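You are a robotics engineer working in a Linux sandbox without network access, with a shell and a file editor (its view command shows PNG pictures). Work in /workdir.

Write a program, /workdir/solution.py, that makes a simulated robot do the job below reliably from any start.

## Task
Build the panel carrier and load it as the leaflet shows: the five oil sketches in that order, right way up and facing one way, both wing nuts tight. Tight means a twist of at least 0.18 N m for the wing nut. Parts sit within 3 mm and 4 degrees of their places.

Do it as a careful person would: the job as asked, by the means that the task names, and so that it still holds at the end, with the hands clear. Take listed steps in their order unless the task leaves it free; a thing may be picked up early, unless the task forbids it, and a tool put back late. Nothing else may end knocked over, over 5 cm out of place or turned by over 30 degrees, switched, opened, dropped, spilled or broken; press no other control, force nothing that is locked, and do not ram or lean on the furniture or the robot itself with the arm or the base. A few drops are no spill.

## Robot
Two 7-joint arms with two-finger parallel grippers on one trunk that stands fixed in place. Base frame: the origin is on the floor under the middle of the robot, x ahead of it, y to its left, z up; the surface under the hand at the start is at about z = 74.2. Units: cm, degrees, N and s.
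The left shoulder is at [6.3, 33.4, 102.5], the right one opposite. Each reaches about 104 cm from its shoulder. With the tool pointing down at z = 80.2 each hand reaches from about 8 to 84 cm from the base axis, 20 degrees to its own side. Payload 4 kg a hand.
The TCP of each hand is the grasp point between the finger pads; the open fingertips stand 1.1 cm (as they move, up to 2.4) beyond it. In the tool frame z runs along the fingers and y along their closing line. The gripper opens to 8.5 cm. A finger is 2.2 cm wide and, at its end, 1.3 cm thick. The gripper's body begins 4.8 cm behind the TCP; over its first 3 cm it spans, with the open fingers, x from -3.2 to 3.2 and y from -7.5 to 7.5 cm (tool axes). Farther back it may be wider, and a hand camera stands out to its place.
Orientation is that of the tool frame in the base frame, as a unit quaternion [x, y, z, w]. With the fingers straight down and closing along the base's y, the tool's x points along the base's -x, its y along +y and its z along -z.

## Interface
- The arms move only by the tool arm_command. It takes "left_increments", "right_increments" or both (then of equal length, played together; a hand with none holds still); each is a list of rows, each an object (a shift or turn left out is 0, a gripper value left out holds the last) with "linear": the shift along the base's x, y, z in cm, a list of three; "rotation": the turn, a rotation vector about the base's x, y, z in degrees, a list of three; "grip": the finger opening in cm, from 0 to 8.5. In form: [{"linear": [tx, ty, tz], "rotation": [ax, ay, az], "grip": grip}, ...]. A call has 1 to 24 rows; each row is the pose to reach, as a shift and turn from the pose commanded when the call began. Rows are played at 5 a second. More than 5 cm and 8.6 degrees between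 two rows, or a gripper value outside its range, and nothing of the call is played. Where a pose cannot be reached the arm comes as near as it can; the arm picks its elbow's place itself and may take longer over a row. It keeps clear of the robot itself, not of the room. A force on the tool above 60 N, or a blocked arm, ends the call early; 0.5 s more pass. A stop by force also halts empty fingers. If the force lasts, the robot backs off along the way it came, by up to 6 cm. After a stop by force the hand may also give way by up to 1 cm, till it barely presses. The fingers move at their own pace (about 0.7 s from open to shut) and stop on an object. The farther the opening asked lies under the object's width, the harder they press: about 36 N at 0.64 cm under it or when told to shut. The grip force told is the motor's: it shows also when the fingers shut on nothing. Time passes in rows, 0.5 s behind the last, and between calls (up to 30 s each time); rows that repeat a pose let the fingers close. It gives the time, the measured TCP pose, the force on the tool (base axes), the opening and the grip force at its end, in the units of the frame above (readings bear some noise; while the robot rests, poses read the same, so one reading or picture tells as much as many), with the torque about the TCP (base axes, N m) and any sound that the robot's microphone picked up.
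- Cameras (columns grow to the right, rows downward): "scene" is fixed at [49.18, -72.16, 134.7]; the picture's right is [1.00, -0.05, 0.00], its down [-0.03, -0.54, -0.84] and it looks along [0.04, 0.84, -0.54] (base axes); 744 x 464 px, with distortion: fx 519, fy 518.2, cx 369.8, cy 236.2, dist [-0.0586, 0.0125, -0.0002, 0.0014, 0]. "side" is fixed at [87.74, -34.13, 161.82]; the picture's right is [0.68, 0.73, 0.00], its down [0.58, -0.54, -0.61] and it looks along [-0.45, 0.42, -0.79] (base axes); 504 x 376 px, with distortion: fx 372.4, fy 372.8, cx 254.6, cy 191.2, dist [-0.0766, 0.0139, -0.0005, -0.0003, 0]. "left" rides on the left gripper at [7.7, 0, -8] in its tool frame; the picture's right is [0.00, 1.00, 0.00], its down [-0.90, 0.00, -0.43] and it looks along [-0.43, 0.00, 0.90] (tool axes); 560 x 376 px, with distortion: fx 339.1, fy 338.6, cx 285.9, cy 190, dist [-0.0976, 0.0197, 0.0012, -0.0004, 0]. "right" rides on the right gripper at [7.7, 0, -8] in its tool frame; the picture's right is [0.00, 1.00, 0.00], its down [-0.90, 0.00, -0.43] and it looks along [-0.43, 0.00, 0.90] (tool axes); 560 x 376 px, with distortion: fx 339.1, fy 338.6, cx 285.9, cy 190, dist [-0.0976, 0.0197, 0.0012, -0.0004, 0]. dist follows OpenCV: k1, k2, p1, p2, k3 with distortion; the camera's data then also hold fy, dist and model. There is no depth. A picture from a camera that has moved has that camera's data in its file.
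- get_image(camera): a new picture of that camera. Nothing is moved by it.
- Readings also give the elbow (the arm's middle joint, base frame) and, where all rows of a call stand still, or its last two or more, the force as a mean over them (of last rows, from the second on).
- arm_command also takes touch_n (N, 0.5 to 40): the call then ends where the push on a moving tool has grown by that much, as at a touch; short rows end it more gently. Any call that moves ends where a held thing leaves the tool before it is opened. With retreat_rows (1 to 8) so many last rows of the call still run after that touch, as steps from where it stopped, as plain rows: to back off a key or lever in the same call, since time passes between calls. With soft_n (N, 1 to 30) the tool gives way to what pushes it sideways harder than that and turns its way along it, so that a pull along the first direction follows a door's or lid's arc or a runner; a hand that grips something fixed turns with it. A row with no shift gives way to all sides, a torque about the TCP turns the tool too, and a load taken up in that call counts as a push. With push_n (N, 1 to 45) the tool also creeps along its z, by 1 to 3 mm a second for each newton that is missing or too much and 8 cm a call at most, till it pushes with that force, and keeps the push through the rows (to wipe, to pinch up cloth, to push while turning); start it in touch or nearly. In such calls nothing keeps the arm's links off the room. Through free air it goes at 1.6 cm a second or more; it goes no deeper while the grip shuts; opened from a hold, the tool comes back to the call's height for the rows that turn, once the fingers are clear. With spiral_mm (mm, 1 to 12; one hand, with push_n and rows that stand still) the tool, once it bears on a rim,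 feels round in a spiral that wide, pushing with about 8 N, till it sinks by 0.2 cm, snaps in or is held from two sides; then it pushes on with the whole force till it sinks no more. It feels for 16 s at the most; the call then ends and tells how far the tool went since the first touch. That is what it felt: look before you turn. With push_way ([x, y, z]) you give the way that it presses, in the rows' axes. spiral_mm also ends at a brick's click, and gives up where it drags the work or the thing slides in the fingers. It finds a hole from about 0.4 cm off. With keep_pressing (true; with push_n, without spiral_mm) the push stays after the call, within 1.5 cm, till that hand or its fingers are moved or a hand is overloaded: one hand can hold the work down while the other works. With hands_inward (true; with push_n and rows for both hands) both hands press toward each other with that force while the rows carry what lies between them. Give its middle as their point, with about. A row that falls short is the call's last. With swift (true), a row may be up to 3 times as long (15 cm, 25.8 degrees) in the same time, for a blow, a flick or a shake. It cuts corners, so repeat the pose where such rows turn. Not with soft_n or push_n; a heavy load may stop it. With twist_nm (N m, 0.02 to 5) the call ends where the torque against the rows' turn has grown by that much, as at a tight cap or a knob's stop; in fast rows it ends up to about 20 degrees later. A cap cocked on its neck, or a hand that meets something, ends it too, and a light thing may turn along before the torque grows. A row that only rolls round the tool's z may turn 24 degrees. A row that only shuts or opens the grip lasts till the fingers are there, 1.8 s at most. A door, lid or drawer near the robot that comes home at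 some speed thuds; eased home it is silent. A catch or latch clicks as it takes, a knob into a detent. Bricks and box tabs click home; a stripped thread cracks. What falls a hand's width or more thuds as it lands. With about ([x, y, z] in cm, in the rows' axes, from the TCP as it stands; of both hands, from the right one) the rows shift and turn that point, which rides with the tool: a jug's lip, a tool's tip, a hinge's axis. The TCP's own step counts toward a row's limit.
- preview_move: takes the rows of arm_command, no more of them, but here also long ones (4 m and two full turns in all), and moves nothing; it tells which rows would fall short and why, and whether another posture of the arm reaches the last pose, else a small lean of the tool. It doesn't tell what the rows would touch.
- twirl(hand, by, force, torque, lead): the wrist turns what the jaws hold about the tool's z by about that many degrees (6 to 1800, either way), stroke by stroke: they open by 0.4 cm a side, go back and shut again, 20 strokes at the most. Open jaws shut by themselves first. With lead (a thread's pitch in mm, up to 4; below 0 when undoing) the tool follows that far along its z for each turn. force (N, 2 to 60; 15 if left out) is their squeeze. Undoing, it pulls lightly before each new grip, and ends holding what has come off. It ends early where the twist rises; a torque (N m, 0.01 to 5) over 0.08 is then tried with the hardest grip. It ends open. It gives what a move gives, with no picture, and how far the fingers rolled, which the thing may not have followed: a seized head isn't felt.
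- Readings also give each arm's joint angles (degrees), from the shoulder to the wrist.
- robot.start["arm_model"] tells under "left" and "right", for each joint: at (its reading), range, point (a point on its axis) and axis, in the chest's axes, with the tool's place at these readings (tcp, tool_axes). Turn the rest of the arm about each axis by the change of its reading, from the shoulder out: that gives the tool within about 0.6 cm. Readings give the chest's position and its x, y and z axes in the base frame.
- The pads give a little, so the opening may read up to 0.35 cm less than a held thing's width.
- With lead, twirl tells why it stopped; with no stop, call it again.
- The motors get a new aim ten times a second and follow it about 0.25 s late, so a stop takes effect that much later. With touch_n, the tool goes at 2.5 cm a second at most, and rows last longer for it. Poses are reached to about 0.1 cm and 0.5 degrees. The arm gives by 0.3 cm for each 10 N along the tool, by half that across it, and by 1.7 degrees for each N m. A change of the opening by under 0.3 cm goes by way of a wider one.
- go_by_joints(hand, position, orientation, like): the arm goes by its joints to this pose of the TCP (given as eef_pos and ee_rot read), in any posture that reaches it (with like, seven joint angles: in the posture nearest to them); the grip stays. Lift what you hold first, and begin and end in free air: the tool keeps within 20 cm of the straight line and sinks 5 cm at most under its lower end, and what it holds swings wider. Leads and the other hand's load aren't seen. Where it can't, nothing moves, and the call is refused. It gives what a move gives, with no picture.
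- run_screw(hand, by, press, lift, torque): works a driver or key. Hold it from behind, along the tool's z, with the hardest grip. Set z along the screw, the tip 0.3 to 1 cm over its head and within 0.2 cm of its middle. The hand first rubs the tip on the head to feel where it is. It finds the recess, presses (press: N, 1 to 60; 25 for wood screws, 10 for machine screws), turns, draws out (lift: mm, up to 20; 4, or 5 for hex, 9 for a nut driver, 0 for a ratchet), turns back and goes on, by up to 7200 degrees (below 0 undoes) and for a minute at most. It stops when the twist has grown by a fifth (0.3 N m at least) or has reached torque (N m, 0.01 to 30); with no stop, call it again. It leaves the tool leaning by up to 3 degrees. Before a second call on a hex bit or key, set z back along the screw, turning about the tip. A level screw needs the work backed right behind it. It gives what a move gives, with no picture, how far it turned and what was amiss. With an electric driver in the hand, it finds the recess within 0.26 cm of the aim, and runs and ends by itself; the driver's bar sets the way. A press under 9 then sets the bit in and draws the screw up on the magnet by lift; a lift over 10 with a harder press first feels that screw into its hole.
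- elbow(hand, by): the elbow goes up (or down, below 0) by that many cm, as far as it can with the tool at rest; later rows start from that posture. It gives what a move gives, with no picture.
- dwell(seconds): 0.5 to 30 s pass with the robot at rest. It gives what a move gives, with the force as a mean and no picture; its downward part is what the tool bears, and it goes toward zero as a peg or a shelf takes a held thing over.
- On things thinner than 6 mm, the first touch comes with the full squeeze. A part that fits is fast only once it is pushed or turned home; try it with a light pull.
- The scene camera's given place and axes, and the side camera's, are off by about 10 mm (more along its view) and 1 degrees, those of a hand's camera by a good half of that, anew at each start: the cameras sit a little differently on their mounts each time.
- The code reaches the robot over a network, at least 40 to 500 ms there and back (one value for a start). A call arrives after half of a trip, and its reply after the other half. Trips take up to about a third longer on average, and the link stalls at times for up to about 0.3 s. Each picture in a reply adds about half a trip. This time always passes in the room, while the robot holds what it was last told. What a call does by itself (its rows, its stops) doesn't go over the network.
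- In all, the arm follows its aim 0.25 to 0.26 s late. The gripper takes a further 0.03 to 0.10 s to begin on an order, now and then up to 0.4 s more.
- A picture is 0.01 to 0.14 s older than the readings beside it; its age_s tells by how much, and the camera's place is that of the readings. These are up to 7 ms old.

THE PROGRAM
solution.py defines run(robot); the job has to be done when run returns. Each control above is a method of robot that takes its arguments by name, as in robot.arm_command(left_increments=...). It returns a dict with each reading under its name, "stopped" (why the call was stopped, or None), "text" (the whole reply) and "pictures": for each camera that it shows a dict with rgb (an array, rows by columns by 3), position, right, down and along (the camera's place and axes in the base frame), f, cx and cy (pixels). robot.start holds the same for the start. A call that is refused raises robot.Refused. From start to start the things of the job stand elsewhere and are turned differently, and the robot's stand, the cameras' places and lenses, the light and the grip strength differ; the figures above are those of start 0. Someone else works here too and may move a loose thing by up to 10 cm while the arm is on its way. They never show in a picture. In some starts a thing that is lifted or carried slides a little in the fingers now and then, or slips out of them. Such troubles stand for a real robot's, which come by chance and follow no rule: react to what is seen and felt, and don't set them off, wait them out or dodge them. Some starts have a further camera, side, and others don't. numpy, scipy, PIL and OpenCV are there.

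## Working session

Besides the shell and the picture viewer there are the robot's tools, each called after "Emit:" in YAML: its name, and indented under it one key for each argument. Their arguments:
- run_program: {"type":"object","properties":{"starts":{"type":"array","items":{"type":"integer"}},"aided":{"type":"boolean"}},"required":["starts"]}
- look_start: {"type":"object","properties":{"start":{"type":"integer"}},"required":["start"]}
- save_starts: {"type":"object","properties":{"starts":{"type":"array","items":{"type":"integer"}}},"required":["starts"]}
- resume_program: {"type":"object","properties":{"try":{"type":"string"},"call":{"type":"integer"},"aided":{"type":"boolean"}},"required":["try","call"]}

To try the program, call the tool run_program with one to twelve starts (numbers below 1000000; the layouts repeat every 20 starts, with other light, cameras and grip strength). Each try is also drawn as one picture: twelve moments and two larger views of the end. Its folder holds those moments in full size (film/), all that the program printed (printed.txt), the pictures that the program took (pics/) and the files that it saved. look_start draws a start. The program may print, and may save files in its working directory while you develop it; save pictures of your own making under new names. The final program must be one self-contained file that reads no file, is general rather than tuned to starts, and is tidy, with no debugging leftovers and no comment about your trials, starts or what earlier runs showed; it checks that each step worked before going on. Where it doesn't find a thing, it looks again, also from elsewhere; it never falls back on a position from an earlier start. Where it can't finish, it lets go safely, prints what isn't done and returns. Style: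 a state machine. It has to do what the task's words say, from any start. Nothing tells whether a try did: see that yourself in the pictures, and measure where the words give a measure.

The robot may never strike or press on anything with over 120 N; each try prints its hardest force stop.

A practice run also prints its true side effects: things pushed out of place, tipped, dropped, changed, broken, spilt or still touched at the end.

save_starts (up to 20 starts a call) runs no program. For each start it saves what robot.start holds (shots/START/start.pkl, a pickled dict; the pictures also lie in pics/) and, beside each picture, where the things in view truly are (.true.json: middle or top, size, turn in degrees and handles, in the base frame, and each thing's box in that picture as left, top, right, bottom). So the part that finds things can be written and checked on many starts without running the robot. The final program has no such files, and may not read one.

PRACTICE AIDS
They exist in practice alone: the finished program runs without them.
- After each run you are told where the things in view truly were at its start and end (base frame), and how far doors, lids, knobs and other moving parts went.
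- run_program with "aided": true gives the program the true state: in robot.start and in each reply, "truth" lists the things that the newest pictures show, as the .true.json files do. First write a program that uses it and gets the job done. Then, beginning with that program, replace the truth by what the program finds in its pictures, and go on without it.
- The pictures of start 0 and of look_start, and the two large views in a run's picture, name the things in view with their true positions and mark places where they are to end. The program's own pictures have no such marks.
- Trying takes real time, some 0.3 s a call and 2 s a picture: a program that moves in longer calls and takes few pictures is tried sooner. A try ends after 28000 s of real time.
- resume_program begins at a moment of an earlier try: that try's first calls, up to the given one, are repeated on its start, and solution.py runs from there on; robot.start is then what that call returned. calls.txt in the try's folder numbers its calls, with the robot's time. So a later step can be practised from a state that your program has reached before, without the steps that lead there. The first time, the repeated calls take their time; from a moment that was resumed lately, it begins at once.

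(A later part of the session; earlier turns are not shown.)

```bash
cd /workdir; cat src/d_hand.py src/e_scene.py
```

```text
# ---------------------------------------------------------------- moving a hand

DOWN = pose(turn=(0, 180, 0))
ROWS_PER_CALL = 20
EASY_REACH, FULL_REACH, LEAST_REACH = 69.0, 73.0, 27.0


def pointing_down(position, yaw, pitch=0.0):
    """A tool pose with the fingers down. At yaw 0 the camera is on the -x side; pitch -25 aims it straight down."""
    return upright(position, yaw) @ pose(turn=(0, -pitch, 0)) @ DOWN


def lean_and_yaw(tool):
    """Splits a tool's orientation into a yaw about the vertical and the lean (a rotation vector) that follows it."""
    axis = np.cross(-UP, tool[:3, 2])
    lean = unit(axis) * math.degrees(math.atan2(np.linalg.norm(axis), -tool[2, 2]))
    return lean, yaw_of(pose(turn=-lean) @ tool @ DOWN)


class Hand:
    """One arm with its gripper and camera."""

    def __init__(self, robot, name):
        self.robot, self.name = robot, name
        self.side = 1 if name == 'left' else -1
        start = robot.start
        model = start['arm_model'][name]
        chest = from_axes(start['chest position'], start['chest axes'])
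        self.shoulder = apply(chest, model['point'][1])
        self.roll_sign = -np.sign(np.dot(model['axis'][6], model['tool_axes'][2]))
        self.reading, self.bias = start, np.eye(4)
        self.eye = Eye(CAMERA_MOUNT)

    def read_pose(self):
        matrix = pose(self.reading[self.name + '_eef_pos'])
        matrix[:3, :3] = Rotation.from_quat(self.reading[self.name + '_ee_rot']).as_matrix()
        return matrix

    @property
    def tool(self):
        """The tool's pose as read, less the small bias that the last picture's camera pose showed."""
        return self.read_pose() @ self.bias

    @property
    def opening(self):
        return self.reading[self.name + '_width']

    @property
    def force(self):
        return np.array(self.reading.get(self.name + '_mean force') or self.reading[self.name + '_ft_force'])

    @property
    def torque(self):
        return np.array(self.reading[self.name + '_wrist_torque'])

    @property
    def wrist(self):
        """About the present twist, told by the last joint and so not limited to one turn."""
        return 180 + self.roll_sign * self.reading[self.name + '_joint angles'][6]

    def stretch(self, tool):
        """The distance from the shoulder to the wrist at a tool pose."""
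        return float(np.linalg.norm(apply(tool, (0, 0, -WRIST_BACK)) - self.shoulder))

    def bearing(self, position):
        return math.degrees(math.atan2(position[1] - self.shoulder[1], position[0] - self.shoulder[0]))

    def twist(self, tool):
        """The tool's yaw from the arm's bearing, 0 to 360: the wrist's range ends near both of these."""
        return (lean_and_yaw(tool)[1] - self.bearing(tool[:3, 3])) % 360

    def within_reach(self, tool):
        """The pose, leaned outward as far as the arm needs to reach it easily."""
        axis = unit(np.cross(tool[:3, 3] - self.shoulder, UP))
        for lean in range(0, 61):
            leaned = pose(tool[:3, 3], lean * axis) @ pose(-tool[:3, 3]) @ tool
            if self.stretch(leaned) <= EASY_REACH:
                break
        return leaned

    def path(self, target, step, turn_step):
        """Poses from the present one to the target; the wrist turns the way that its range allows."""
        twist = self.wrist + wrap(self.twist(self.tool) - self.wrist)
        here, there = self.tool[:3, 3], target[:3, 3]
        (lean, yaw), (new_lean, new_yaw) = lean_and_yaw(self.tool), lean_and_yaw(target)
        turn = wrap(new_yaw - yaw)
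        if abs(turn) > 12 or distance(self.tool, target) > 5:
            turn = self.twist(target) + self.bearing(there) - twist - self.bearing(here)
        count = max(1, math.ceil(np.linalg.norm(there - here) / step),
                    math.ceil(math.hypot(turn, np.linalg.norm(new_lean - lean)) / turn_step))
        return [pose(here + share * (there - here), lean + share * (new_lean - lean))
                @ pointing_down((0, 0, 0), yaw + share * turn) for share in np.arange(1, count + 1) / count]

    def play(self, poses, grip=None, **options):
        """One call through these poses. Returns why it was stopped, or None."""
        tool = self.tool
        rows = [{'linear': (p[:3, 3] - tool[:3, 3]).tolist(), 'rotation': turn_of(p @ inverse(tool)).tolist()}
                for p in poses]
        if grip is not None:
            for row in rows:
                row['grip'] = min(float(grip), 8.5)
        self.reading = self.robot.arm_command(**{self.name + '_increments': rows}, **options)
        stopped = self.reading['stopped']
        miss = inverse(poses[-1]) @ self.tool
        if not stopped and (np.linalg.norm(miss[:3, 3]) > 0.8 or np.linalg.norm(turn_of(miss)) > 3):
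            stopped = 'fell short'
        return stopped

    def move(self, target, grip=None, step=3.5, turn_step=8.0, rest=1, **options):
        """Goes straight to a pose. Returns why it was stopped, or None."""
        poses = self.path(target, step, turn_step)
        calls = math.ceil(len(poses) / ROWS_PER_CALL)
        for k in range(calls):
            part = poses[k * len(poses) // calls:(k + 1) * len(poses) // calls]
            stopped = self.play(part + part[-1:] * (rest if k == calls - 1 else 0), grip, **options)
            if stopped:
                return stopped
        return None

    def shift(self, by, **options):
        return self.move(pose(by) @ self.tool, **options)

    def roll(self, by, step, **options):
        """Turns the downward tool about the vertical, counterclockwise from above for by > 0."""
        count = math.ceil(abs(by) / step)
        return self.play([self.tool @ upright((0, 0, 0), -by * (k + 1) / count) for k in range(count)], **options)

    def set_grip(self, opening):
        return self.play([self.tool] * 2, opening)

    def view(self):
        picture = self.robot.get_image(camera=self.name)['pictures'][self.name]
        view = View(picture, self.eye, self.opening)
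        bias = inverse(self.read_pose()) @ view.tool
        if np.linalg.norm(bias[:3, 3]) < 0.2 and np.linalg.norm(turn_of(bias)) < 0.5:
            self.bias = bias
        return view

    def viewpoint(self, target, yaw, pitch, span):
        """The tool pose from which the camera has the target a little above the picture's middle, at that distance."""
        camera = pointing_down((0, 0, 0), yaw, pitch) @ self.eye.mount
        return pointing_down(np.asarray(target) - apply(camera, span * unit((0, -0.1, 1))), yaw, pitch)


# ---------------------------------------------------------------- what stands where

TABLE = ((18, -58), (84, 55))
# How far a guess may be off, along and about a thing's own axes.
ON_TABLE = (0.5, 0.5, 0.01, 0.02, 0.02, 5)
IN_STAND = (0.5, 0.5, 0.01, 1.0, 0.02, 5)
IN_CARRIER = (0.3, 0.3, 0.2, 0.3, 0.3, 2)
LEAST_SUPPORT = 0.4


class Look:
    """How a kind of thing is searched for: by a template of some cue at a level over its foot."""

    def __init__(self, cue, level, template, radius, yaws, least_score, foot=0.0, freedom=ON_TABLE):
        self.cue, self.level, self.template, self.radius, self.yaws = cue, level, template, radius, yaws
        self.least_score, self.foot, self.freedom = least_score, foot, freedom


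LOOKS = {
    'base': Look('wood', 1.5, footprint(BASE, 1.0, 1.5), 14.5, (0, 180), 0.55),
    'board': Look('wood', BOARD_TOP, footprint(BOARD, 10.8, 1.0), 7.2, (0, 360), 0.55),
    'handle': Look('wood', BAR_TOP, footprint(HANDLE, 1.0, 1.0), 12.0, (0, 180), 0.5),
    'nut': Look('yellow', 1.3, footprint(NUT, 0.97, 1.2), 3.8, (0, 180), 0.45),
    'leaflet': Look('paper', 0.0, lower_edge, 24.5, (-135, -45), 0.6),
    **{colour: Look(colour, SKETCH_TOP, top_edge, 10.0, (0, 360), 0.5, SLOT_Z, IN_STAND) for colour in HUES},
}


def best_views(views, shape, place, count=6):
    points = apply(place, shape.points[::7])
    merit = [view.unblocked(points).mean() / np.linalg.norm(view.camera()[:3, 3] - place[:3, 3]) ** 0.5
             for view in views]
    return [views[k] for k in np.argsort(merit)[::-1][:count] if merit[k] > 0.02]


def gap_between(shape, place, other):
    """About how far a shape at a place is from another thing."""
    relative = inverse(other.pose) @ place
    reach = np.linalg.norm(shape.corners, axis=1).max() + np.linalg.norm(other.shape.corners, axis=1).max()
    if np.linalg.norm(relative[:3, 3]) > reach + 5:
        return 5.0
    return min(other.shape.clearance(apply(relative, shape.points)).min(),
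               shape.clearance(apply(inverse(relative), other.shape.points)).min())


class Scene:
    """The things of the job. The carrier is the base with all that has been fitted to it."""

    def __init__(self, table_z):
        self.table_z = table_z
        self.base, self.handle = Thing('base', BASE, np.eye(4)), Thing('handle', HANDLE)
        self.leaflet = Thing('leaflet', LEAFLET)
        self.boards = [Thing('board', BOARD) for _ in range(2)]
        self.nuts = [Thing('nut', NUT) for _ in range(2)]
        self.sketches = {colour: Thing(colour, SKETCH) for colour in HUES}
        self.stand, self.table = Thing('stand', STAND), Thing('table', None, np.eye(4))
        self.sought = [*self.boards, self.handle, self.leaflet, *self.sketches.values(), *self.nuts]
        self.things = [self.base, self.stand, *self.sought]
        self.carrier, self.order, self.slots = [self.base], None, {}

    def loose(self):
        return [thing for thing in self.sought if thing not in self.carrier]

    def parts_of(self, host):
        return self.carrier if host is self.base else [host]

    def others(self, *left_out):
        return [thing for thing in self.things if thing.pose is not None and thing not in left_out]

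    def carrier_parts(self):
        return [Thing(part.name, part.shape, inverse(self.base.pose) @ part.pose) for part in self.carrier]

    def move_carrier(self, place):
        change = place @ inverse(self.base.pose)
        for part in self.carrier:
            part.pose = change @ part.pose

    def room(self, shape, place, *left_out):
        return min(gap_between(shape, place, thing) for thing in self.others(*left_out))

    def facing(self, sketch, place, views):
        """Above 0 if the views show that a sketch at that place has its paint in front (-y), below 0 if behind."""
        votes = []
        for view in views:
            camera = unit(apply(inverse(place), view.camera()[:3, 3]) - SKETCH_TOP * UP)
            if abs(camera[1]) > 0.12:
                side = np.sign(camera[1])
                face = apply(place, [(x, 0.22 * side, z) for x in range(-6, 7) for z in range(3, 10)])
                rgb = sample(view.balanced(), view.project(face)[None])
                votes += list(side * (bare(rgb) - paint(rgb, sketch.name))[0, view.unblocked(face, self.others(sketch))])
        return sum(votes) / (len(votes) + 20)

    def level(self, place, foot=0.0):
        return upright((*place[:2, 3], self.table_z + foot), yaw_of(place))

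    def fit_loose(self, thing, guess, views):
        look, top = LOOKS[thing.name], thing.shape.high * UP
        return fit_edges(alone(thing.shape), self.level(guess @ pose(top), look.foot), views, look.freedom,
                         self.others(thing), (9, 6, 4, 3, 2, 2), top, thing.colour)

    def fit_carrier(self, guess, views, *left_out):
        return fit_edges(self.carrier_parts(), self.level(guess), views, ON_TABLE, self.others(*self.carrier, *left_out))

    def guesses(self, thing, views, region):
        """The likely places of a loose thing in a region, with their scores, best first."""
        look = LOOKS[thing.name]
        z = self.table_z + look.foot + look.level
        found = [(score, self.level(place, look.foot))
                 for score, place in candidates(views, look.cue, z, look.template, look.radius, look.yaws, region)]
        return [(score, place) for score, place in found if score > look.least_score and not self.taken(thing, place)]

    def search(self, thing, views, guesses):
        """The pose, near one of the guesses, that the views bear out best, or None."""
        if thing.colour and guesses:
            guesses = [(guesses[0][0], guesses[0][1] @ pose((along, 0, 0))) for along in (0, -1.3, 1.3)]
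        found = []
        for score, place in guesses:
            fit = self.fit_loose(thing, place, best_views(views, thing.shape, place))
            if fit.support > LEAST_SUPPORT:
                found.append((score + fit.support, fit.pose))
            if len(found) == 3:
                break
        if not found:
            return None
        place = max(found, key=lambda entry: entry[0])[1]
        if thing.colour and self.facing(thing, place, views) < 0:
            return place @ HALF_TURN
        return place

    def search_carrier(self, views, region=TABLE, *left_out):
        """Looks for the carrier by its base and by the tops of its boards. Returns whether it was found."""
        fits = []
        for shape, name in ((BASE, 'base'), (BOARD, 'board')):
            look, parts = LOOKS[name], [part for part in self.carrier_parts() if part.shape is shape]
            if not parts:
                continue
            z = self.table_z + parts[0].pose[2, 3] + look.level
            for _, place in candidates(views, look.cue, z, look.template, look.radius, look.yaws, region, count=3):
                for turn in (np.eye(4), HALF_TURN):
                    guess = self.level(place @ inverse(parts[0].pose) @ turn)
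                    fit = self.fit_carrier(guess, best_views(views, BASE, guess), *left_out)
                    if fit.support > LEAST_SUPPORT + 0.1:
                        turned = abs(yaw_of(inverse(self.base.pose) @ fit.pose))
                        fits.append((fit.support - 0.03 * turned / 180, fit.pose))
        if fits:
            self.move_carrier(max(fits, key=lambda entry: entry[0])[1])
        return bool(fits)

    def search_loose(self, things, views, region=TABLE):
        """Finds some loose things anew. Returns those that were not found; they keep their last pose."""
        last = {thing: thing.pose for thing in things}
        # The sketches hide one another, so all are placed roughly before any is fitted.
        for thing in things:
            thing.pose = None
        rough = {sketch: self.guesses(sketch, views, region) for sketch in things if sketch.colour}
        for sketch, guesses in rough.items():
            sketch.pose = guesses[0][1] if guesses else None
        self.place_stand()
        for thing in things:
            thing.pose = self.search(thing, views, rough[thing] if thing.colour else self.guesses(thing, views, region))
        self.place_stand()
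        unseen = [thing for thing in things if thing.pose is None]
        for thing in unseen:
            thing.pose = last[thing]
        return unseen

    def place_stand(self):
        """The stand lies under its sketches: in their middle while it is full, and after that it moves with them."""
        inside = [sketch for sketch in self.sketches.values() if sketch.pose is not None and sketch not in self.carrier]
        if len(inside) == len(self.sketches):
            middle = np.median([sketch.pose[:2, 3] for sketch in inside], 0)
            self.stand.pose = upright((*middle, self.table_z), yaw_of(inside[0].pose))
            self.slots = {sketch: apply(inverse(self.stand.pose), sketch.pose[:3, 3]) for sketch in inside}
        elif inside and self.slots:
            yaw = yaw_of(self.stand.pose) + wrap(yaw_of(inside[0].pose) - yaw_of(self.stand.pose), 180)
            self.stand.pose = upright(inside[0].pose[:3, 3], yaw) @ pose(-self.slots[inside[0]])

    def taken(self, thing, place):
        """Whether the thing at that place would lie inside another one."""
        core = apply(place, (thing.shape.solids[0] + thing.shape.solids[0].mean(0)) / 2)
        core = np.vstack([core, core.mean(0)])
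        return any(other.shape.clearance(apply(inverse(other.pose), core)).min() < 0
                   for other in self.others(thing, self.stand))
```

```bash
cd /workdir; cat src/f_plan.py; sed -n 1,260p src/g_job.py
```

```text
# ---------------------------------------------------------------- choosing a hand and a grasp

STROKE_START, LIFT = 280.0, 8.0


class Grip:
    """One way to hold a kind of part, over its centre of mass.

    width: between the pads; opening: to come down with; tips: the fingers' least height over the part's foot;
    middle: the height at which the pads bear; pitches, yaws: turns of the hand about its closing line and about
    the vertical, the best pitch first; looks: level shifts of the tool, in its own axes, that show the seat well.
    """

    def __init__(self, width, opening, tips, middle, pitches=(0,), yaws=(0, 180), looks=((-4, 0), (0, 0))):
        self.width, self.opening, self.tips, self.middle = width, opening, tips, middle
        self.pitches, self.yaws, self.looks = pitches, yaws, looks
        self.hand_shape = Shape(hand_solids(opening), spacing=0.7)

    def grasps(self):
        """Tool poses in the part's frame, each with a cost."""
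        for pitch, yaw in itertools.product(self.pitches, self.yaws):
            tool = pointing_down(self.middle * UP, yaw, pitch)
            beyond = (self.middle - self.tips - 1.1 * abs(tool[2, 0])) / -tool[2, 2]
            yield tool @ pose((beyond - fingertip(self.width)) * UP), abs(pitch - self.pitches[0]) / 5


# The first grip of each kind is the one for fitting; the others only serve to fetch a part from an awkward place.
GRIPS = {
    BOARD: [Grip(2.4, 4.2, 7.4, 9.1, (0, 15, -10), looks=((-7, 0), (0, 0))),
            Grip(2.4, 4.2, 7.4, 9.1, (30, -25))],
    SKETCH: [Grip(0.4, 2.2, 6.6, 8.3, (5, 15, 25, -12), looks=((-5, 4), (-2, 0)))],
    HANDLE: [Grip(0.9, 3.0, 1.9, GRIP_Z, (-15, -25, 0), looks=((-2, 4), (0, 0))),
             Grip(0.9, 3.0, 2.4, GRIP_Z, (20, 35, -35))],
    NUT: [Grip(0.4, 2.2, 1.15, 1.7),
          Grip(0.4, 2.2, 1.1, 1.7, (15, -15, 30, -30)),
          Grip(3.72, 5.2, 0.3, 1.58, (0, 15, -15, 30, -30, 45, -45), yaws=(90, 270))],
}


def strain(hand, tool):
    """How ill a pose suits an arm; infinite where the arm cannot take it."""
    stretch, twist = hand.stretch(tool), abs(hand.twist(tool) - 180)
    if not LEAST_REACH < stretch < FULL_REACH or twist > 162:
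        return math.inf
    return max(0, stretch - 62) ** 2 / 25 + max(0, 38 - stretch) ** 2 / 25 + (twist / 130) ** 4


class Transfer:
    """Taking a part with a hand and a grasp (a pose in the part's frame) to a seat in a host's frame."""

    def __init__(self, part, hand, grip, grasp, host, seat):
        self.part, self.hand, self.grip, self.grasp, self.host, self.seat = part, hand, grip, grasp, host, seat
        self.cost = 0.0

    @property
    def fitting(self):
        return self.host.shape is BASE

    @property
    def entry(self):
        """How far over its seat the part first meets what guides it."""
        if not self.fitting:
            return STAND.high[2] - SLOT_Z if self.part.colour else 0.0
        return (HOUSING_Z + BOARD_TOP if self.part.colour else ROD_TOP) - self.seat[2, 3]

    def take(self, height=0.0):
        """The tool's pose for taking the part, raised by a height."""
        return lifted(self.part.pose @ self.grasp, height)

    def put(self, height=0.0):
        """The tool's pose with the part in its seat, raised by a height."""
        return lifted(self.host.pose @ self.seat @ self.grasp, height)

    def held_pose(self):
        return self.hand.tool @ inverse(self.grasp)

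    def misfit(self):
        """The held part's pose in the frame of its seat."""
        return inverse(self.host.pose @ self.seat) @ self.held_pose()

    def overlap(self):
        """How far the fingers reach down over the part's top."""
        tips = apply(self.grasp, [(x, 0, fingertip(self.grip.width)) for x in (-1.1, 1.1)])
        return self.part.shape.high[2] - tips[:, 2].min()

    def put_strain(self):
        cost = strain(self.hand, self.put(self.entry + 0.8))
        if self.fitting and self.part.shape is NUT:
            cost += abs(self.hand.twist(self.put()) - STROKE_START) / 10
        return cost

    def cramp(self, scene, tool, *left_out):
        """How little room the open hand has on its way down to a pose; infinite where it has none."""
        room = min(scene.room(self.grip.hand_shape, lifted(tool, height), self.part, *left_out)
                   for height in (0, 3, 6, 10))
        return 30 * max(0.0, 1.0 - room) if room > 0.2 else math.inf


def plan(scene, hands, part, host, seats, grips):
    """The easiest transfer of a part to one of the seats, or None."""
    options = []
    for hand, grip in itertools.product(hands, grips):
        for grasp, cost in grip.grasps():
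            best = min((Transfer(part, hand, grip, grasp, host, seat) for seat in seats), key=Transfer.put_strain)
            best.cost = cost + best.put_strain() + max(strain(hand, best.take(height)) for height in (0, LIFT))
            if best.cost < math.inf:
                best.cost += best.cramp(scene, best.take()) + best.cramp(scene, best.put(), *scene.parts_of(host))
            if best.cost < math.inf:
                options.append(best)
    return min(options, key=lambda option: option.cost, default=None)


def next_parts(scene):
    """The parts of the leaflet's first step that is not done."""
    steps = [scene.boards, *([scene.sketches[colour]] for colour in scene.order), [scene.handle], scene.nuts]
    return next(filter(None, ([part for part in step if part not in scene.carrier] for step in steps)), [])


def free_seats(scene, part):
    """The places in the carrier that are open to a part, each as a list of poses that are equally right."""
    if part.shape is BOARD:
        seats = [[upright((side * (ROD_X + BORE_Y), 0, HOUSING_Z), side * 90)] for side in (-1, 1)]
    elif part.shape is NUT:
        seats = [[upright((side * ROD_X, 0, NUT_SEAT_Z), yaw) for yaw in range(0, 360, 10)] for side in (-1, 1)]
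    elif part.shape is HANDLE:
        seats = [[upright((0, 0, HOUSING_Z + BOARD_TOP), yaw) for yaw in (0, 180)]]
    else:
        seats = [[pose((0, (2 - scene.order.index(part.colour)) * GROOVE_PITCH, DECK_Z))]]
    filled = [other.pose for other in scene.carrier if other.shape is part.shape]
    return [poses for poses in seats if all(distance(scene.base.pose @ poses[0], place) > 1 for place in filled)]


def plan_fitting(scene, hands, parts):
    """The transfer of one of these like parts into the carrier that leaves the other one easy too, or None."""
    pairings = [[plan(scene, hands, part, scene.base, seats, GRIPS[part.shape][:1]) for part, seats in zip(parts, order)]
                for order in itertools.permutations(free_seats(scene, parts[0]))]
    best = min(pairings, key=lambda pairing: sum(option.cost if option else 1000 for option in pairing))
    return min(filter(None, best), key=lambda option: option.cost, default=None)


def free_spots(scene, part):
    """Upright poses on the table with room round the part, the nearest first. They lie among the other things."""
    x, y = np.array([thing.pose[:2, 3] for thing in scene.others(scene.leaflet)]).T
    spots = [upright((a, b, scene.table_z), 0) for a in np.arange(x.min(), x.max() + 1, 3.0)
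             for b in np.arange(y.min(), y.max() + 8, 3.0)]
    for spot in sorted(spots, key=lambda spot: distance(spot, part.pose)):
        for yaw in range(0, 360 if part.shape is BOARD else 180, 45):
            if scene.room(part.shape, spot @ upright((0, 0, 0), yaw), part) > 3:
                yield spot @ upright((0, 0, 0), yaw)


def plan_relay(scene, hands, part):
    """A transfer of the part to a spot on the table from which it can be fitted, or None."""
    origin = part.pose
    if not plan(scene, hands, part, scene.table, [origin], GRIPS[part.shape]):
        return None
    for spot in itertools.islice(free_spots(scene, part), 150):
        part.pose = spot
        onward = plan_fitting(scene, hands, [part])
        part.pose = origin
        if onward and onward.cramp(scene, spot @ onward.grasp) == 0:
            relay = plan(scene, hands, part, scene.table, [spot], GRIPS[part.shape])
            if relay:
                return relay
    return None


# ---------------------------------------------------------------- the job

ORDER = ('purple', 'blue', 'green', 'yellow', 'red')
# (point on the table, twist, pitch, distance) for the left hand; the right one takes the mirror image.
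SURVEY = [((54, 14), 40, -3, 47), ((44, 30), 100, -25, 44), ((46, 14), 140, 5, 32), ((50, 16), 180, -25, 45),
          ((44, 26), 220, 0, 32), ((46, 6), 260, -25, 44), ((52, 24), 320, -10, 36)]
PARKED, SHOWN = np.array([32.0, 55.0, 110.0]), np.array([44.0, 0.0, 108.0])
# Sketches and the handle go in one end first; ENDS is how far their ends lie from their middle.
ENDS = {SKETCH: 7.5, HANDLE: ROD_X}
# The offsets at which an end is tried in turn: across the part, and for a round hole along it too.
ACROSS = [(0, y) for y in (0, 0, 0.11, -0.11, 0.22, -0.22)]
AROUND = ACROSS[:4] + [(0.11, 0), (-0.11, 0), (0.12, 0.12), (-0.12, -0.12), (-0.12, 0.12), (0.12, -0.12)]
FINGER_END = 2.1
SOCKET, SOCKET_TIPS, SOCKET_LAG = 1.2, 1.45, 21.0
TIGHT = 0.26
MOST_SETBACKS = 8


class Setback(Exception):
    """A step did not work out. thing: what has to be looked for again; again: the state to go on with at once."""

    def __init__(self, reason, thing=None, again=None):
        super().__init__(reason)
        self.thing, self.again = thing, again


class Job:
    """The state machine: each state is a method that returns the name of the next one."""

    def __init__(self, robot):
        self.robot = robot
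        self.hands = [Hand(robot, name) for name in ('right', 'left')]
        self.scene = Scene(74.2)
        self.scene.order = ORDER
        self.hand, self.holder, self.transfer = self.hands[0], None, None
        self.tight, self.strokes = [], 0
        self.missing, self.setbacks, self.surveys = None, 0, 0

    def run(self, state='survey'):
        while state:
            try:
                state = getattr(self, state)()
            except (Setback, self.robot.Refused) as trouble:
                print(f'{state}: {trouble}')
                self.note('SETBACK', state, trouble)
                self.missing = getattr(trouble, 'thing', None)
                self.setbacks += 1
                after = {'give_up': 'finish', 'finish': None}
                onward = getattr(trouble, 'again', None) or 'recover'
                state = after.get(state, onward if self.setbacks <= MOST_SETBACKS else 'give_up')

    # ------------------------------------------------------------ moving about

    @property
    def held(self):
        """The part in the hand that is in use, as a list of one or none."""
        return [self.transfer.part] if self.hand is self.holder else []

    def use(self, hand):
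        """Gets the other hand out of this one's way."""
        for other in self.hands:
            if other is not hand:
                self.park(other)
        self.hand = hand

    def park(self, hand):
        position = PARKED * (1, hand.side, 1)
        if np.linalg.norm(hand.tool[:3, 3] - position) > 3:
            self.hand = hand
            self.travel(pointing_down(position, hand.bearing(position) + np.clip(hand.wrist, 90, 270)))

    def load(self):
        """The held part's solids, in the tool's frame."""
        return [apply(inverse(self.transfer.grasp), solid) for part in self.held for solid in part.shape.solids]

    def overhead(self, tool):
        """The pose over this one at which the hand and its load clear everything on the table."""
        scene, corners = self.scene, np.vstack(hand_solids(self.hand.opening) + self.load())
        tops = [apply(thing.pose, thing.shape.corners)[:, 2].max() for thing in scene.others(scene.leaflet, *self.held)]
        level = max(tops + [scene.table_z + ROD_TOP]) + (4.0 if self.held else 2.0)
        for _ in range(2):
            tool = self.hand.within_reach(lifted(tool, max(0.0, level - apply(tool, corners)[:, 2].min())))
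        return tool

    def go(self, target, **options):
        stopped = self.hand.move(target, **options)
        self.expect_held()
        if stopped:
            raise Setback(f'a move was stopped: {stopped}')

    def gripping(self):
        return -0.3 < self.transfer.hand.opening - self.transfer.grip.width < 0.2

    def expect_held(self):
        if self.held and not self.gripping():
            self.note('LOST', self.transfer.held_pose(), self.hand.opening, self.hand.reading['stopped'])
            raise Setback(f'the {self.transfer.part.name} left the fingers', self.transfer.part)

    def rise(self):
        top = self.overhead(self.hand.tool)
        if top[2, 3] > self.hand.tool[2, 3] + 0.2:
            self.go(top, rest=0)

    def travel(self, target, grip=None):
        """Goes up, across and, feeling for anything in the way, down to a pose."""
        self.rise()
        top = self.overhead(target)
        high_enough = top[2, 3] < target[2, 3] + 0.2
        self.go(top, grip=grip, rest=2 if high_enough else 0)
        if not high_enough:
            self.go(target, step=1.0, rest=2, touch_n=8)

    # ------------------------------------------------------------ looking

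    def look_from(self, target, twist, pitch, span):
        hand = self.hand
        self.travel(self.overhead(hand.viewpoint(target, hand.bearing(target) + twist, pitch, span)))
        return self.view()

    def view(self):
        view = self.hand.view()
        view.fingers = Solids(view.fingers.solids + self.load())
        return view

    def see_loose(self, part, views):
        fit = self.scene.fit_loose(part, part.pose, views)
        self.note('loose', part.name, inverse(part.pose) @ fit.pose, fit.support, fit.cross_support)
        if fit.support < LEAST_SUPPORT:
            raise Setback(f'the {part.name} is not where it was', part)
        part.pose = fit.pose

    def see_carrier(self, views):
        scene = self.scene
        fit = scene.fit_carrier(scene.base.pose, views, *self.held)
        self.note('carrier', inverse(scene.base.pose) @ fit.pose, fit.support, fit.cross_support)
        if fit.support < LEAST_SUPPORT - 0.08:
            raise Setback('the carrier is not where it was', scene.base)
        scene.move_carrier(fit.pose)

    def fit_held(self, view, freedom, reaches, slide=np.eye(4), others=(), colour=None):
        """Fits the held part, which may have moved about the point between the pads."""
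        transfer = self.transfer
        pads = apply(transfer.grasp, (0, 0, 1.0))
        guess = transfer.held_pose() @ pose(pads) @ slide @ pose(-pads)
        return fit_edges(alone(transfer.part.shape), guess, [view], freedom, others, reaches, pads, colour)

    def measure_held(self):
        """Measures where along its length the part is held."""
        transfer, view = self.transfer, self.hand.view()
        fit = self.fit_held(view, (0.2, 0.1, 0.01, 0.1, 0.05, 0.1), (9, 6, 4, 3, 2, 2), colour=transfer.part.colour)
        change = inverse(transfer.held_pose()) @ fit.pose
        self.note('held', change, fit.support, fit.cross_support)
        transfer.grasp = pose((-change[0, 3], 0, 0)) @ transfer.grasp

    def see_held(self):
        """Takes a picture, and follows in it how the part has settled or slid down in the fingers."""
        transfer, view = self.transfer, self.hand.view()
        part = transfer.part
        freedom = (0.01, 0.05, 0.3, 1.0 if part.shape is HANDLE else 0.03, 0.05, 0.1)
        fits = [self.fit_held(view, freedom, (6, 4, 2, 2), pose(-drop * UP), colour=part.colour)
                for drop in np.arange(0, max(0.1, transfer.overlap() - 0.3), 0.35)]
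        fit = max(fits, key=lambda fit: fit.support + fit.cross_support / 2 + 0.05 * (fit is fits[0]))
        drop = transfer.held_pose()[2, 3] - fit.pose[2, 3]
        self.note('slide', inverse(transfer.held_pose()) @ fit.pose, fit.support, fit.cross_support, [round(f.support, 2) for f in fits])
        if fit.support < 0.25:
            raise Setback(f'the {part.name} has moved in the fingers')
        transfer.grasp = inverse(fit.pose if drop > 0.2 else lifted(fit.pose, drop)) @ self.hand.tool
        view.fingers = Solids(view.fingers.solids + self.load())
        return view

    # ------------------------------------------------------------ states: finding things

    def survey(self):
        """Looks over the whole table with both hands, each time from slightly different places."""
        scene, views, heights = self.scene, [], []
        offset = apply(upright((0, 0, 0), 140 * self.surveys), (5 * (self.surveys > 0), 0, 0))
        self.surveys += 1
        for hand in self.hands:
            self.use(hand)
            stops = [((x, y * hand.side, scene.table_z) + offset, 180 + hand.side * (twist - 180), pitch, span)
                     for (x, y), twist, pitch, span in SURVEY]
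            stops.sort(key=lambda stop: stop[1], reverse=bool(hand.wrist > 180))
            own = [self.look_from(*stop) for stop in stops]
            views += own
            if not hand.eye.calibrated:
                result = calibrate(hand.eye, own, scene.table_z)
                self.note('calibration', hand.name, result)
                if not result:
                    raise Setback(f'the {hand.name} camera saw too little of the table')
                heights.append(result[0])
                hand.eye.calibrated = True
        if heights:
            scene.table_z = float(np.mean(heights))
        if not scene.search_carrier(views):
            raise Setback('the base was not found')
        unseen = scene.search_loose(scene.loose(), views)
        self.note('found', *[(t.name, t.pose) for t in scene.things], 'unseen', *[t.name for t in unseen])
        needed = [thing.name for thing in unseen if thing.pose is None or thing in next_parts(scene)]
        if needed:
            raise Setback(f'not found: {", ".join(needed)}')
        self.choose_front()
        return 'choose'

    def choose_front(self):
        """Either long side of the empty carrier can be its front; takes the one that is easier to load."""
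        scene = self.scene
        if any(part.colour for part in scene.carrier):
            return
        fronts = [scene.base.pose, scene.base.pose @ HALF_TURN]
        costs = []
        for scene.base.pose in fronts:
            plans = [plan_fitting(scene, self.hands, [sketch]) for sketch in scene.sketches.values()]
            costs.append(sum(option.cost if option else 1000 for option in plans))
        scene.base.pose = fronts[np.argmin(costs)]

    def search(self):
        """Looks round the place where the missing thing was last seen."""
        scene, thing = self.scene, self.missing
        centre = np.r_[(scene.stand if thing.colour else thing).pose[:2, 3], scene.table_z + 5]
        twists = sorted((70, 140, 220, 290), reverse=bool(self.hand.wrist > 180))
        views = [self.look_from(centre, twist, -15, 38) for twist in twists]
        reach = 25 if thing.colour else 16
        region = centre[:2] - reach, centre[:2] + reach
        if thing is scene.base:
            if not scene.search_carrier(views, region, *self.held):
                raise Setback('the carrier was not found nearby', thing if self.held else None)
            return 'carry' if self.held else 'choose'
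        sought = [other for other in scene.loose() if other.colour] if thing.colour else [thing]
        unseen = scene.search_loose(sought, views, region)
        self.note('search', thing.name, thing.pose, 'unseen', *[t.name for t in unseen])
        return 'survey' if thing in unseen else 'choose'

    # ------------------------------------------------------------ states: fitting a part

    def choose(self):
        scene = self.scene
        if any(nut in scene.carrier and nut not in self.tight for nut in scene.nuts):
            return 'straddle'
        parts = next_parts(scene)
        if not parts:
            return 'finish'
        self.transfer = plan_fitting(scene, self.hands, parts) or plan_relay(scene, self.hands, parts[0])
        if not self.transfer:
            raise Setback(f'no way was found to fit the {parts[0].name}')
        self.note('transfer', self.transfer.part.name, self.transfer.hand.name, self.transfer.part.pose, self.transfer.seat, self.transfer.grasp, self.transfer.cost)
        return 'pick'

    def pick(self):
        transfer = self.transfer
        hand, part, grip = transfer.hand, transfer.part, transfer.grip
        self.use(hand)
        over = transfer.overlap() + 1.5
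        before = pose(part.pose[:3, :3] @ (0, -9 if part.colour else 0, 0))
        self.travel(hand.within_reach(before @ transfer.take(over + 7)), grip.opening)
        views = [self.view()]
        self.see_loose(part, views)
        self.note('facing', part.colour and self.scene.facing(part, part.pose, views))
        if part.colour and self.scene.facing(part, part.pose, views) < 0:
```

```bash
cd /workdir; sed -n 260,600p src/g_job.py
```

```text
        if part.colour and self.scene.facing(part, part.pose, views) < 0:
            part.pose = part.pose @ HALF_TURN
            raise Setback(f'the {part.name} faces the other way', again='choose')
        self.travel(transfer.take(over))
        views.append(self.view())
        self.see_loose(part, views[1:])
        self.see_loose(part, views)
        self.go(transfer.take(over - 0.8), rest=0)
        if hand.move(transfer.take(), step=0.5, touch_n=4):
            raise Setback(f'the fingers met something beside the {part.name}', part)
        hand.set_grip(0)
        self.note('gripped', hand.opening, hand.reading[hand.name + '_grasp_force'], inverse(transfer.take()) @ hand.tool)
        if not self.gripping():
            raise Setback(f'the fingers did not close on the {part.name}', part)
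        self.holder = hand
        # The pads square the part up; only what lies in their plane is kept of the tool's error.
        error = inverse(transfer.take()) @ hand.tool
        transfer.grasp = transfer.grasp @ pose(error[:3, 3] * (1, 0, 1), turn_of(error) * (0, 1, 0))
        self.measure_held()
        return 'lift'

    def lift(self):
        """Draws the part straight up from its place."""
        self.go(lifted(self.hand.tool, LIFT), step=0.5, rest=0, touch_n=12)
        return 'carry' if self.transfer.fitting else 'set_down'

    def carry(self):
        """Takes the part over its seat, looking at the carrier from two sides."""
        transfer, views = self.transfer, []
        for shift in transfer.grip.looks:
            hover = transfer.put(transfer.entry + 1.8)
            hover = pose(pointing_down((0, 0, 0), lean_and_yaw(hover)[1])[:3, :2] @ shift) @ hover
            if views:
                self.go(hover, step=1.0, rest=2, touch_n=8)
            else:
                self.travel(self.overhead(hover))
            views.append(self.see_held())
            self.see_carrier(views)
        return {BOARD: 'thread_board', NUT: 'start_nut'}.get(transfer.part.shape, 'insert')

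    def inspect(self):
        """Shows the held part's broad side to the other hand's camera, to measure how it lies in the fingers."""
        transfer, holder = self.transfer, self.hand
        self.travel(self.overhead(pointing_down(SHOWN, 180)))
        self.hand = watcher = next(hand for hand in self.hands if hand is not holder)
        middle = apply(transfer.held_pose(), transfer.part.shape.high / 2 * UP)
        self.travel(watcher.viewpoint(middle, -90 * watcher.side, 45, 30), 8.5)
        view = self.view()
        self.use(holder)
        others = [Thing('hand', Solids(hand_solids(holder.opening)), holder.tool)]
        size = transfer.part.shape.high[2]
        slides = [pose((0, 0, -drop), (0, pitch, 0)) for drop in np.arange(0, size / 4, 0.5) for pitch in (0, -6, 6)]
        fit = max((self.fit_held(view, (0.5, 0.01, 0.5, 0.02, 5, 0.02), (8, 6, 4, 3, 2, 2), slide, others)
                   for slide in slides), key=lambda fit: fit.support)
        self.note('side view', inverse(transfer.held_pose()) @ fit.pose, fit.support, fit.cross_support)
        if fit.support > LEAST_SUPPORT:
            transfer.grasp = inverse(fit.pose) @ holder.tool
        self.measure_held()
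        return 'carry'

    def line_up(self):
        """Brings the part just over its way in."""
        transfer = self.transfer
        for _ in range(3):
            self.hand.move(transfer.put(transfer.entry + 0.25), touch_n=3)
            error = transfer.misfit()
            self.note('align', error, self.hand.reading['stopped'])
            if np.abs(error[:2, 3]).max() < 0.06 and np.abs(turn_of(error)).max() < 0.4:
                break

    def lower(self, by, step, touch):
        """Lowers the held part until it touches. Returns how far it then is over its seat."""
        stopped = self.hand.shift((0, 0, -by), step=step, touch_n=touch)
        self.note('lower', stopped, self.transfer.misfit(), self.hand.force, self.hand.torque)
        self.expect_held()
        return self.transfer.misfit()[2, 3]

    def feel_round(self, push, width):
        self.hand.play([self.hand.tool] * 4, push_n=push, spiral_mm=width, push_way=[0, 0, -1])
        self.note('spiral', self.hand.reading['stopped'], self.transfer.misfit(), self.hand.force)
        self.expect_held()
        return self.transfer.misfit()[2, 3]

    def thread_board(self):
        """Sets the board's bore on its rod."""
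        transfer = self.transfer
        for _ in range(3):
            self.line_up()
            if self.lower(1.2, 0.15, 2) < transfer.entry - 0.5 or self.feel_round(6, 3) < transfer.entry - 0.5:
                return 'seat'
        raise Setback('the board did not go on its rod')

    def insert(self):
        """Puts a part in with one end first. It probes lightly, as a push on one end turns it in the fingers."""
        transfer, hand = self.transfer, self.hand
        reach, entry = ENDS[transfer.part.shape], transfer.host.pose @ lifted(transfer.seat, transfer.entry)
        corner = pose((math.copysign(reach, apply(transfer.grasp, CAMERA_MOUNT[:3, 3])[0]), 0, 0))
        inward = -np.sign(corner[0, 3])

        def tool(first, sideways, rise):
            """The first end at this place over the way in, and the second end that much to the side and higher."""
            turn = inward * np.degrees([0, -rise, sideways]) / (2 * reach)
            return entry @ corner @ pose(np.multiply(first, (inward, 1, 1)), turn) @ inverse(corner) @ transfer.grasp

        def probe(start, end):
            """Returns the heights of both ends where it touched, or None."""
            hand.move(start, touch_n=3)
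            stopped = hand.move(end, step=0.12, turn_step=0.5, rest=0, touch_n=1.5)
            self.expect_held()
            ends = apply(inverse(entry) @ transfer.held_pose(), [corner[:3, 3], -corner[:3, 3]])
            self.note('probe', bool(stopped), (ends - [corner[:3, 3], -corner[:3, 3]]).ravel())
            return ends[:, 2] if stopped else None

        # A sketch's first corner is kept clear of its groove's floor, and then drawn toward it to free the other.
        clear, offsets = (0.12, ACROSS) if transfer.part.colour else (0.0, AROUND)
        level, over = 0.0, 0.9
        for x, y in offsets:
            touch = probe(tool((x + clear, y, level + over), 0, 1.6), tool((x + clear, y, level - 0.7), 0, 1.6))
            if touch is None or touch[0] < -0.45:
                break
            level, over = max(0.0, touch[0]), 0.3
        else:
            raise Setback(f'the {transfer.part.name} did not go in')
        for count, (_, sideways) in enumerate(ACROSS):
            along = x - clear * (0.5 + 0.4 * count)
            touch = probe(tool((along, y, level - 0.7), sideways, 1.1), tool((along, y, level - 1.1), sideways, 0))
            if touch is None or touch[1] < level - 0.6:
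                return 'seat'
        raise Setback(f'the {transfer.part.name} went in with one end only')

    def seat(self):
        """Slides the part down into its seat; a board that stands on the housing's rim is wiggled in.

        A sketch is let go a little earlier, since only the fingers' ends fit between it and its neighbour.
        """
        transfer, hand = self.transfer, self.hand
        for attempt in range(7 if transfer.part.shape is BOARD else 3):
            height = transfer.misfit()[2, 3]
            if attempt and transfer.part.shape is BOARD and height < 1:
                wiggle = [upright((0, 0.15 * math.sin(4 * angle), 0), (1 + attempt) * math.sin(angle))
                          for angle in np.linspace(0, 2 * np.pi, 22)]
                seat = lifted(transfer.host.pose @ transfer.seat, height)
                hand.play([seat @ step @ transfer.grasp for step in wiggle], push_n=5, push_way=[0, 0, -1])
                self.note('wiggle', hand.reading['stopped'], transfer.misfit(), hand.force)
                self.go(transfer.put(transfer.misfit()[2, 3] + 0.3))
            elif attempt:
                self.go(transfer.put(height + 0.2))
            short = transfer.overlap() - FINGER_END if transfer.part.colour else -0.7
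            height = self.lower(transfer.misfit()[2, 3] - short, 0.4, 3.5 + 2 * min(attempt, 2))
            if height > max(short, 0) + 0.25:
                self.see_held()
                height = transfer.misfit()[2, 3]
            if height < -0.55 and not transfer.part.colour:
                raise Setback(f'the {transfer.part.name} met no seat', self.scene.base)
            if height < max(short, 0) + 0.25:
                return 'release'
        raise Setback(f'the {transfer.part.name} did not go home')

    def release(self):
        scene, transfer = self.scene, self.transfer
        part = transfer.part
        self.hand.set_grip(0.9 if part.colour else transfer.grip.opening)
        self.holder = None
        part.pose = transfer.host.pose @ transfer.seat
        if transfer.fitting:
            scene.carrier.append(part)
        self.go(lifted(self.hand.tool, transfer.overlap() + 3), step=1.0, rest=2)
        return 'check' if transfer.fitting else 'choose'

    def check(self):
        """Sees that the part sits in its seat."""
        scene, part = self.scene, self.transfer.part
        for twist in (None, 130, 230):
            views = [self.look_from(part.pose[:3, 3], twist, -15, 36) if twist else self.view()]
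            fit = fit_edges(alone(part.shape), part.pose, views, IN_CARRIER, scene.others(part), colour=part.colour)
            self.note('check', part.name, inverse(part.pose) @ fit.pose, fit.support, fit.cross_support)
            if fit.support > LEAST_SUPPORT:
                self.setbacks = 0
                self.see_carrier(views)
                return 'choose'
        scene.carrier.remove(part)
        raise Setback(f'the {part.name} is not in its seat', part)

    def set_down(self):
        """Stands the part on its spot outside the carrier."""
        transfer = self.transfer
        self.travel(transfer.put(transfer.entry + 2.5))
        self.lower(transfer.entry + 3.5, 0.2, 3)
        return 'release'

    # ------------------------------------------------------------ states: the wing nuts

    def start_nut(self):
        """Gives the nut its first half turn on the rod, and tries it with a light pull."""
        scene, transfer, hand = self.scene, self.transfer, self.hand
        self.line_up()
        if self.lower(1.1, 0.12, 2) < transfer.entry - 0.6:
            raise Setback('the nut missed the rod', scene.base)
        if self.setbacks:
            self.feel_round(5, 2)
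        axis = pose(transfer.held_pose()[:3, 3])
        hand.play([axis @ upright((0, 0, 0), -8 * k) @ inverse(axis) @ hand.tool for k in range(1, 24)],
                  push_n=4, push_way=[0, 0, -1])
        self.note('turned', hand.reading['stopped'], transfer.misfit(), hand.force, hand.torque)
        held = hand.shift((0, 0, 0.8), step=0.1, touch_n=2.5)
        self.note('pull', held, transfer.misfit(), hand.force)
        if not (held and self.gripping()):
            raise Setback('the nut did not take the thread')
        transfer.part.pose = scene.base.pose @ transfer.seat @ upright((0, 0, transfer.entry - 0.15), yaw_of(transfer.misfit()))
        scene.carrier.append(transfer.part)
        self.holder, self.setbacks, self.strokes = None, 0, 0
        hand.set_grip(transfer.grip.opening)
        return 'straddle'

    def loose_nut(self):
        return next(nut for nut in self.scene.nuts if nut in self.scene.carrier and nut not in self.tight)

    def socket_pose(self, nut, height=0.0, turn=0.0):
        """The tool's pose with the fingers on both sides of the wings, and room in the wrist for a stroke."""
        tool = lifted(nut.pose, height + SOCKET_TIPS + fingertip(SOCKET)) @ pointing_down((0, 0, 0), turn)
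        return tool if 160 < self.hand.twist(tool) <= 340 else tool @ HALF_TURN

    def straddle(self):
        """Looks at the carrier and brings the open fingers down over the nut's wings."""
        hand, nut = self.hand, self.loose_nut()
        if distance(hand.tool, nut.pose) > 1:
            self.travel(self.socket_pose(nut, 1.5), 2.4)
        else:
            self.go(lifted(hand.tool, 1.6), grip=2.4, rest=0)
            self.go(self.socket_pose(nut, 1.5), rest=2)
        self.see_carrier([self.view()])
        for turn in (0, 60, -60):
            self.go(self.socket_pose(nut, 1.4, turn))
            if not hand.move(self.socket_pose(nut, 0, turn), step=0.35, touch_n=3):
                hand.set_grip(SOCKET)
                return 'stroke'
            self.go(lifted(hand.tool, 1.0), rest=0)
        raise Setback('the fingers did not get over the wings', self.scene.base)

    def stroke(self):
        """Turns the nut by half a turn, or until it resists."""
        hand, nut = self.hand, self.loose_nut()
        end = max(hand.twist(hand.tool) - 180 - SOCKET_LAG, 40)
        while (left := hand.twist(hand.tool) - end) > 5:
            stopped = hand.roll(-left, 20 if self.strokes < 7 else 9, twist_nm=0.12)
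            self.note('stroke', self.strokes, stopped, inverse(nut.pose) @ hand.tool, hand.force, hand.torque, hand.opening)
            if (stopped or abs(hand.torque[2]) > 0.1) and self.tighten():
                self.tight.append(nut)
                break
        self.strokes += 1
        sunk = min(THREAD_PITCH / 2, nut.pose[2, 3] - self.scene.table_z - NUT_SEAT_Z)
        nut.pose = upright(nut.pose[:3, 3] - sunk * UP, lean_and_yaw(hand.tool)[1] + SOCKET_LAG)
        if nut in self.tight:
            self.go(hand.tool, grip=2.4)
            self.go(lifted(hand.tool, 3), step=1.0)
            self.setbacks = 0
            return 'choose'
        if self.strokes > 40:
            raise Setback('the nut does not come tight')
        if self.strokes % 4 == 0:
            return 'straddle'
        hand.roll(SOCKET_LAG / 3, 8)
        self.go(lifted(hand.tool, 1.4), rest=0)
        hand.roll(hand.twist(self.socket_pose(nut)) - hand.twist(hand.tool), 22)
        self.go(self.socket_pose(nut, 1.3), rest=0)
        return 'straddle' if hand.move(self.socket_pose(nut), step=0.35, touch_n=3) else 'stroke'

    def tighten(self):
        """Turns on in small steps while the nut resists. Returns whether the twist reached the mark twice."""
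        hand, twists = self.hand, []
        while hand.twist(hand.tool) > 15:
            step = 1.5 if twists and twists[-1] > TIGHT else 4
            hand.play([hand.tool @ upright((0, 0, 0), step)] * 3)
            twists.append(abs(hand.torque[2]))
            self.note('step', hand.twist(hand.tool), hand.force, hand.torque, hand.opening)
            if len(twists) > 1 and (min(twists[-2:]) > TIGHT or max(twists[-2:]) < 0.08):
                return twists[-1] > TIGHT
        return False

    # ------------------------------------------------------------ states: trouble, and the end

    def recover(self):
        """Backs out of whatever went wrong, and has the scene or the held part looked at again."""
        transfer = self.transfer
        if self.holder and self.gripping():
            self.use(self.holder)
            if transfer.misfit()[2, 3] < transfer.entry + 1 and distance(transfer.held_pose(), transfer.put()) < 4:
                self.hand.shift((0, 0, transfer.entry + 1 - transfer.misfit()[2, 3]), step=0.5, touch_n=12)
        else:
            self.holder = None
            if transfer and self.hand.opening < transfer.grip.opening:
                self.hand.set_grip(transfer.grip.opening)
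        self.rise()
        if self.missing:
            return 'search'
        if self.held:
            return 'inspect' if transfer.fitting else 'set_down'
        return 'survey'

    def give_up(self):
        """Puts a held part back where it was taken."""
        if self.holder and self.gripping():
            transfer, self.hand = self.transfer, self.holder
            transfer.host, transfer.seat = self.scene.table, transfer.part.pose
            self.set_down()
            self.release()
        return 'finish'

    def finish(self):
        scene = self.scene
        undone = [f'{part.name} not fitted' for part in scene.sought if part not in scene.carrier + [scene.leaflet]]
        undone += ['nut not tight' for nut in scene.nuts if nut in scene.carrier and nut not in self.tight]
        print('Not done: ' + ', '.join(undone) if undone else 'The carrier is built and loaded, and both nuts are tight.')
        for hand in sorted(self.hands, key=lambda hand: hand is not self.hand):
            self.park(hand)


def run(robot):
    Job(robot).run()
```

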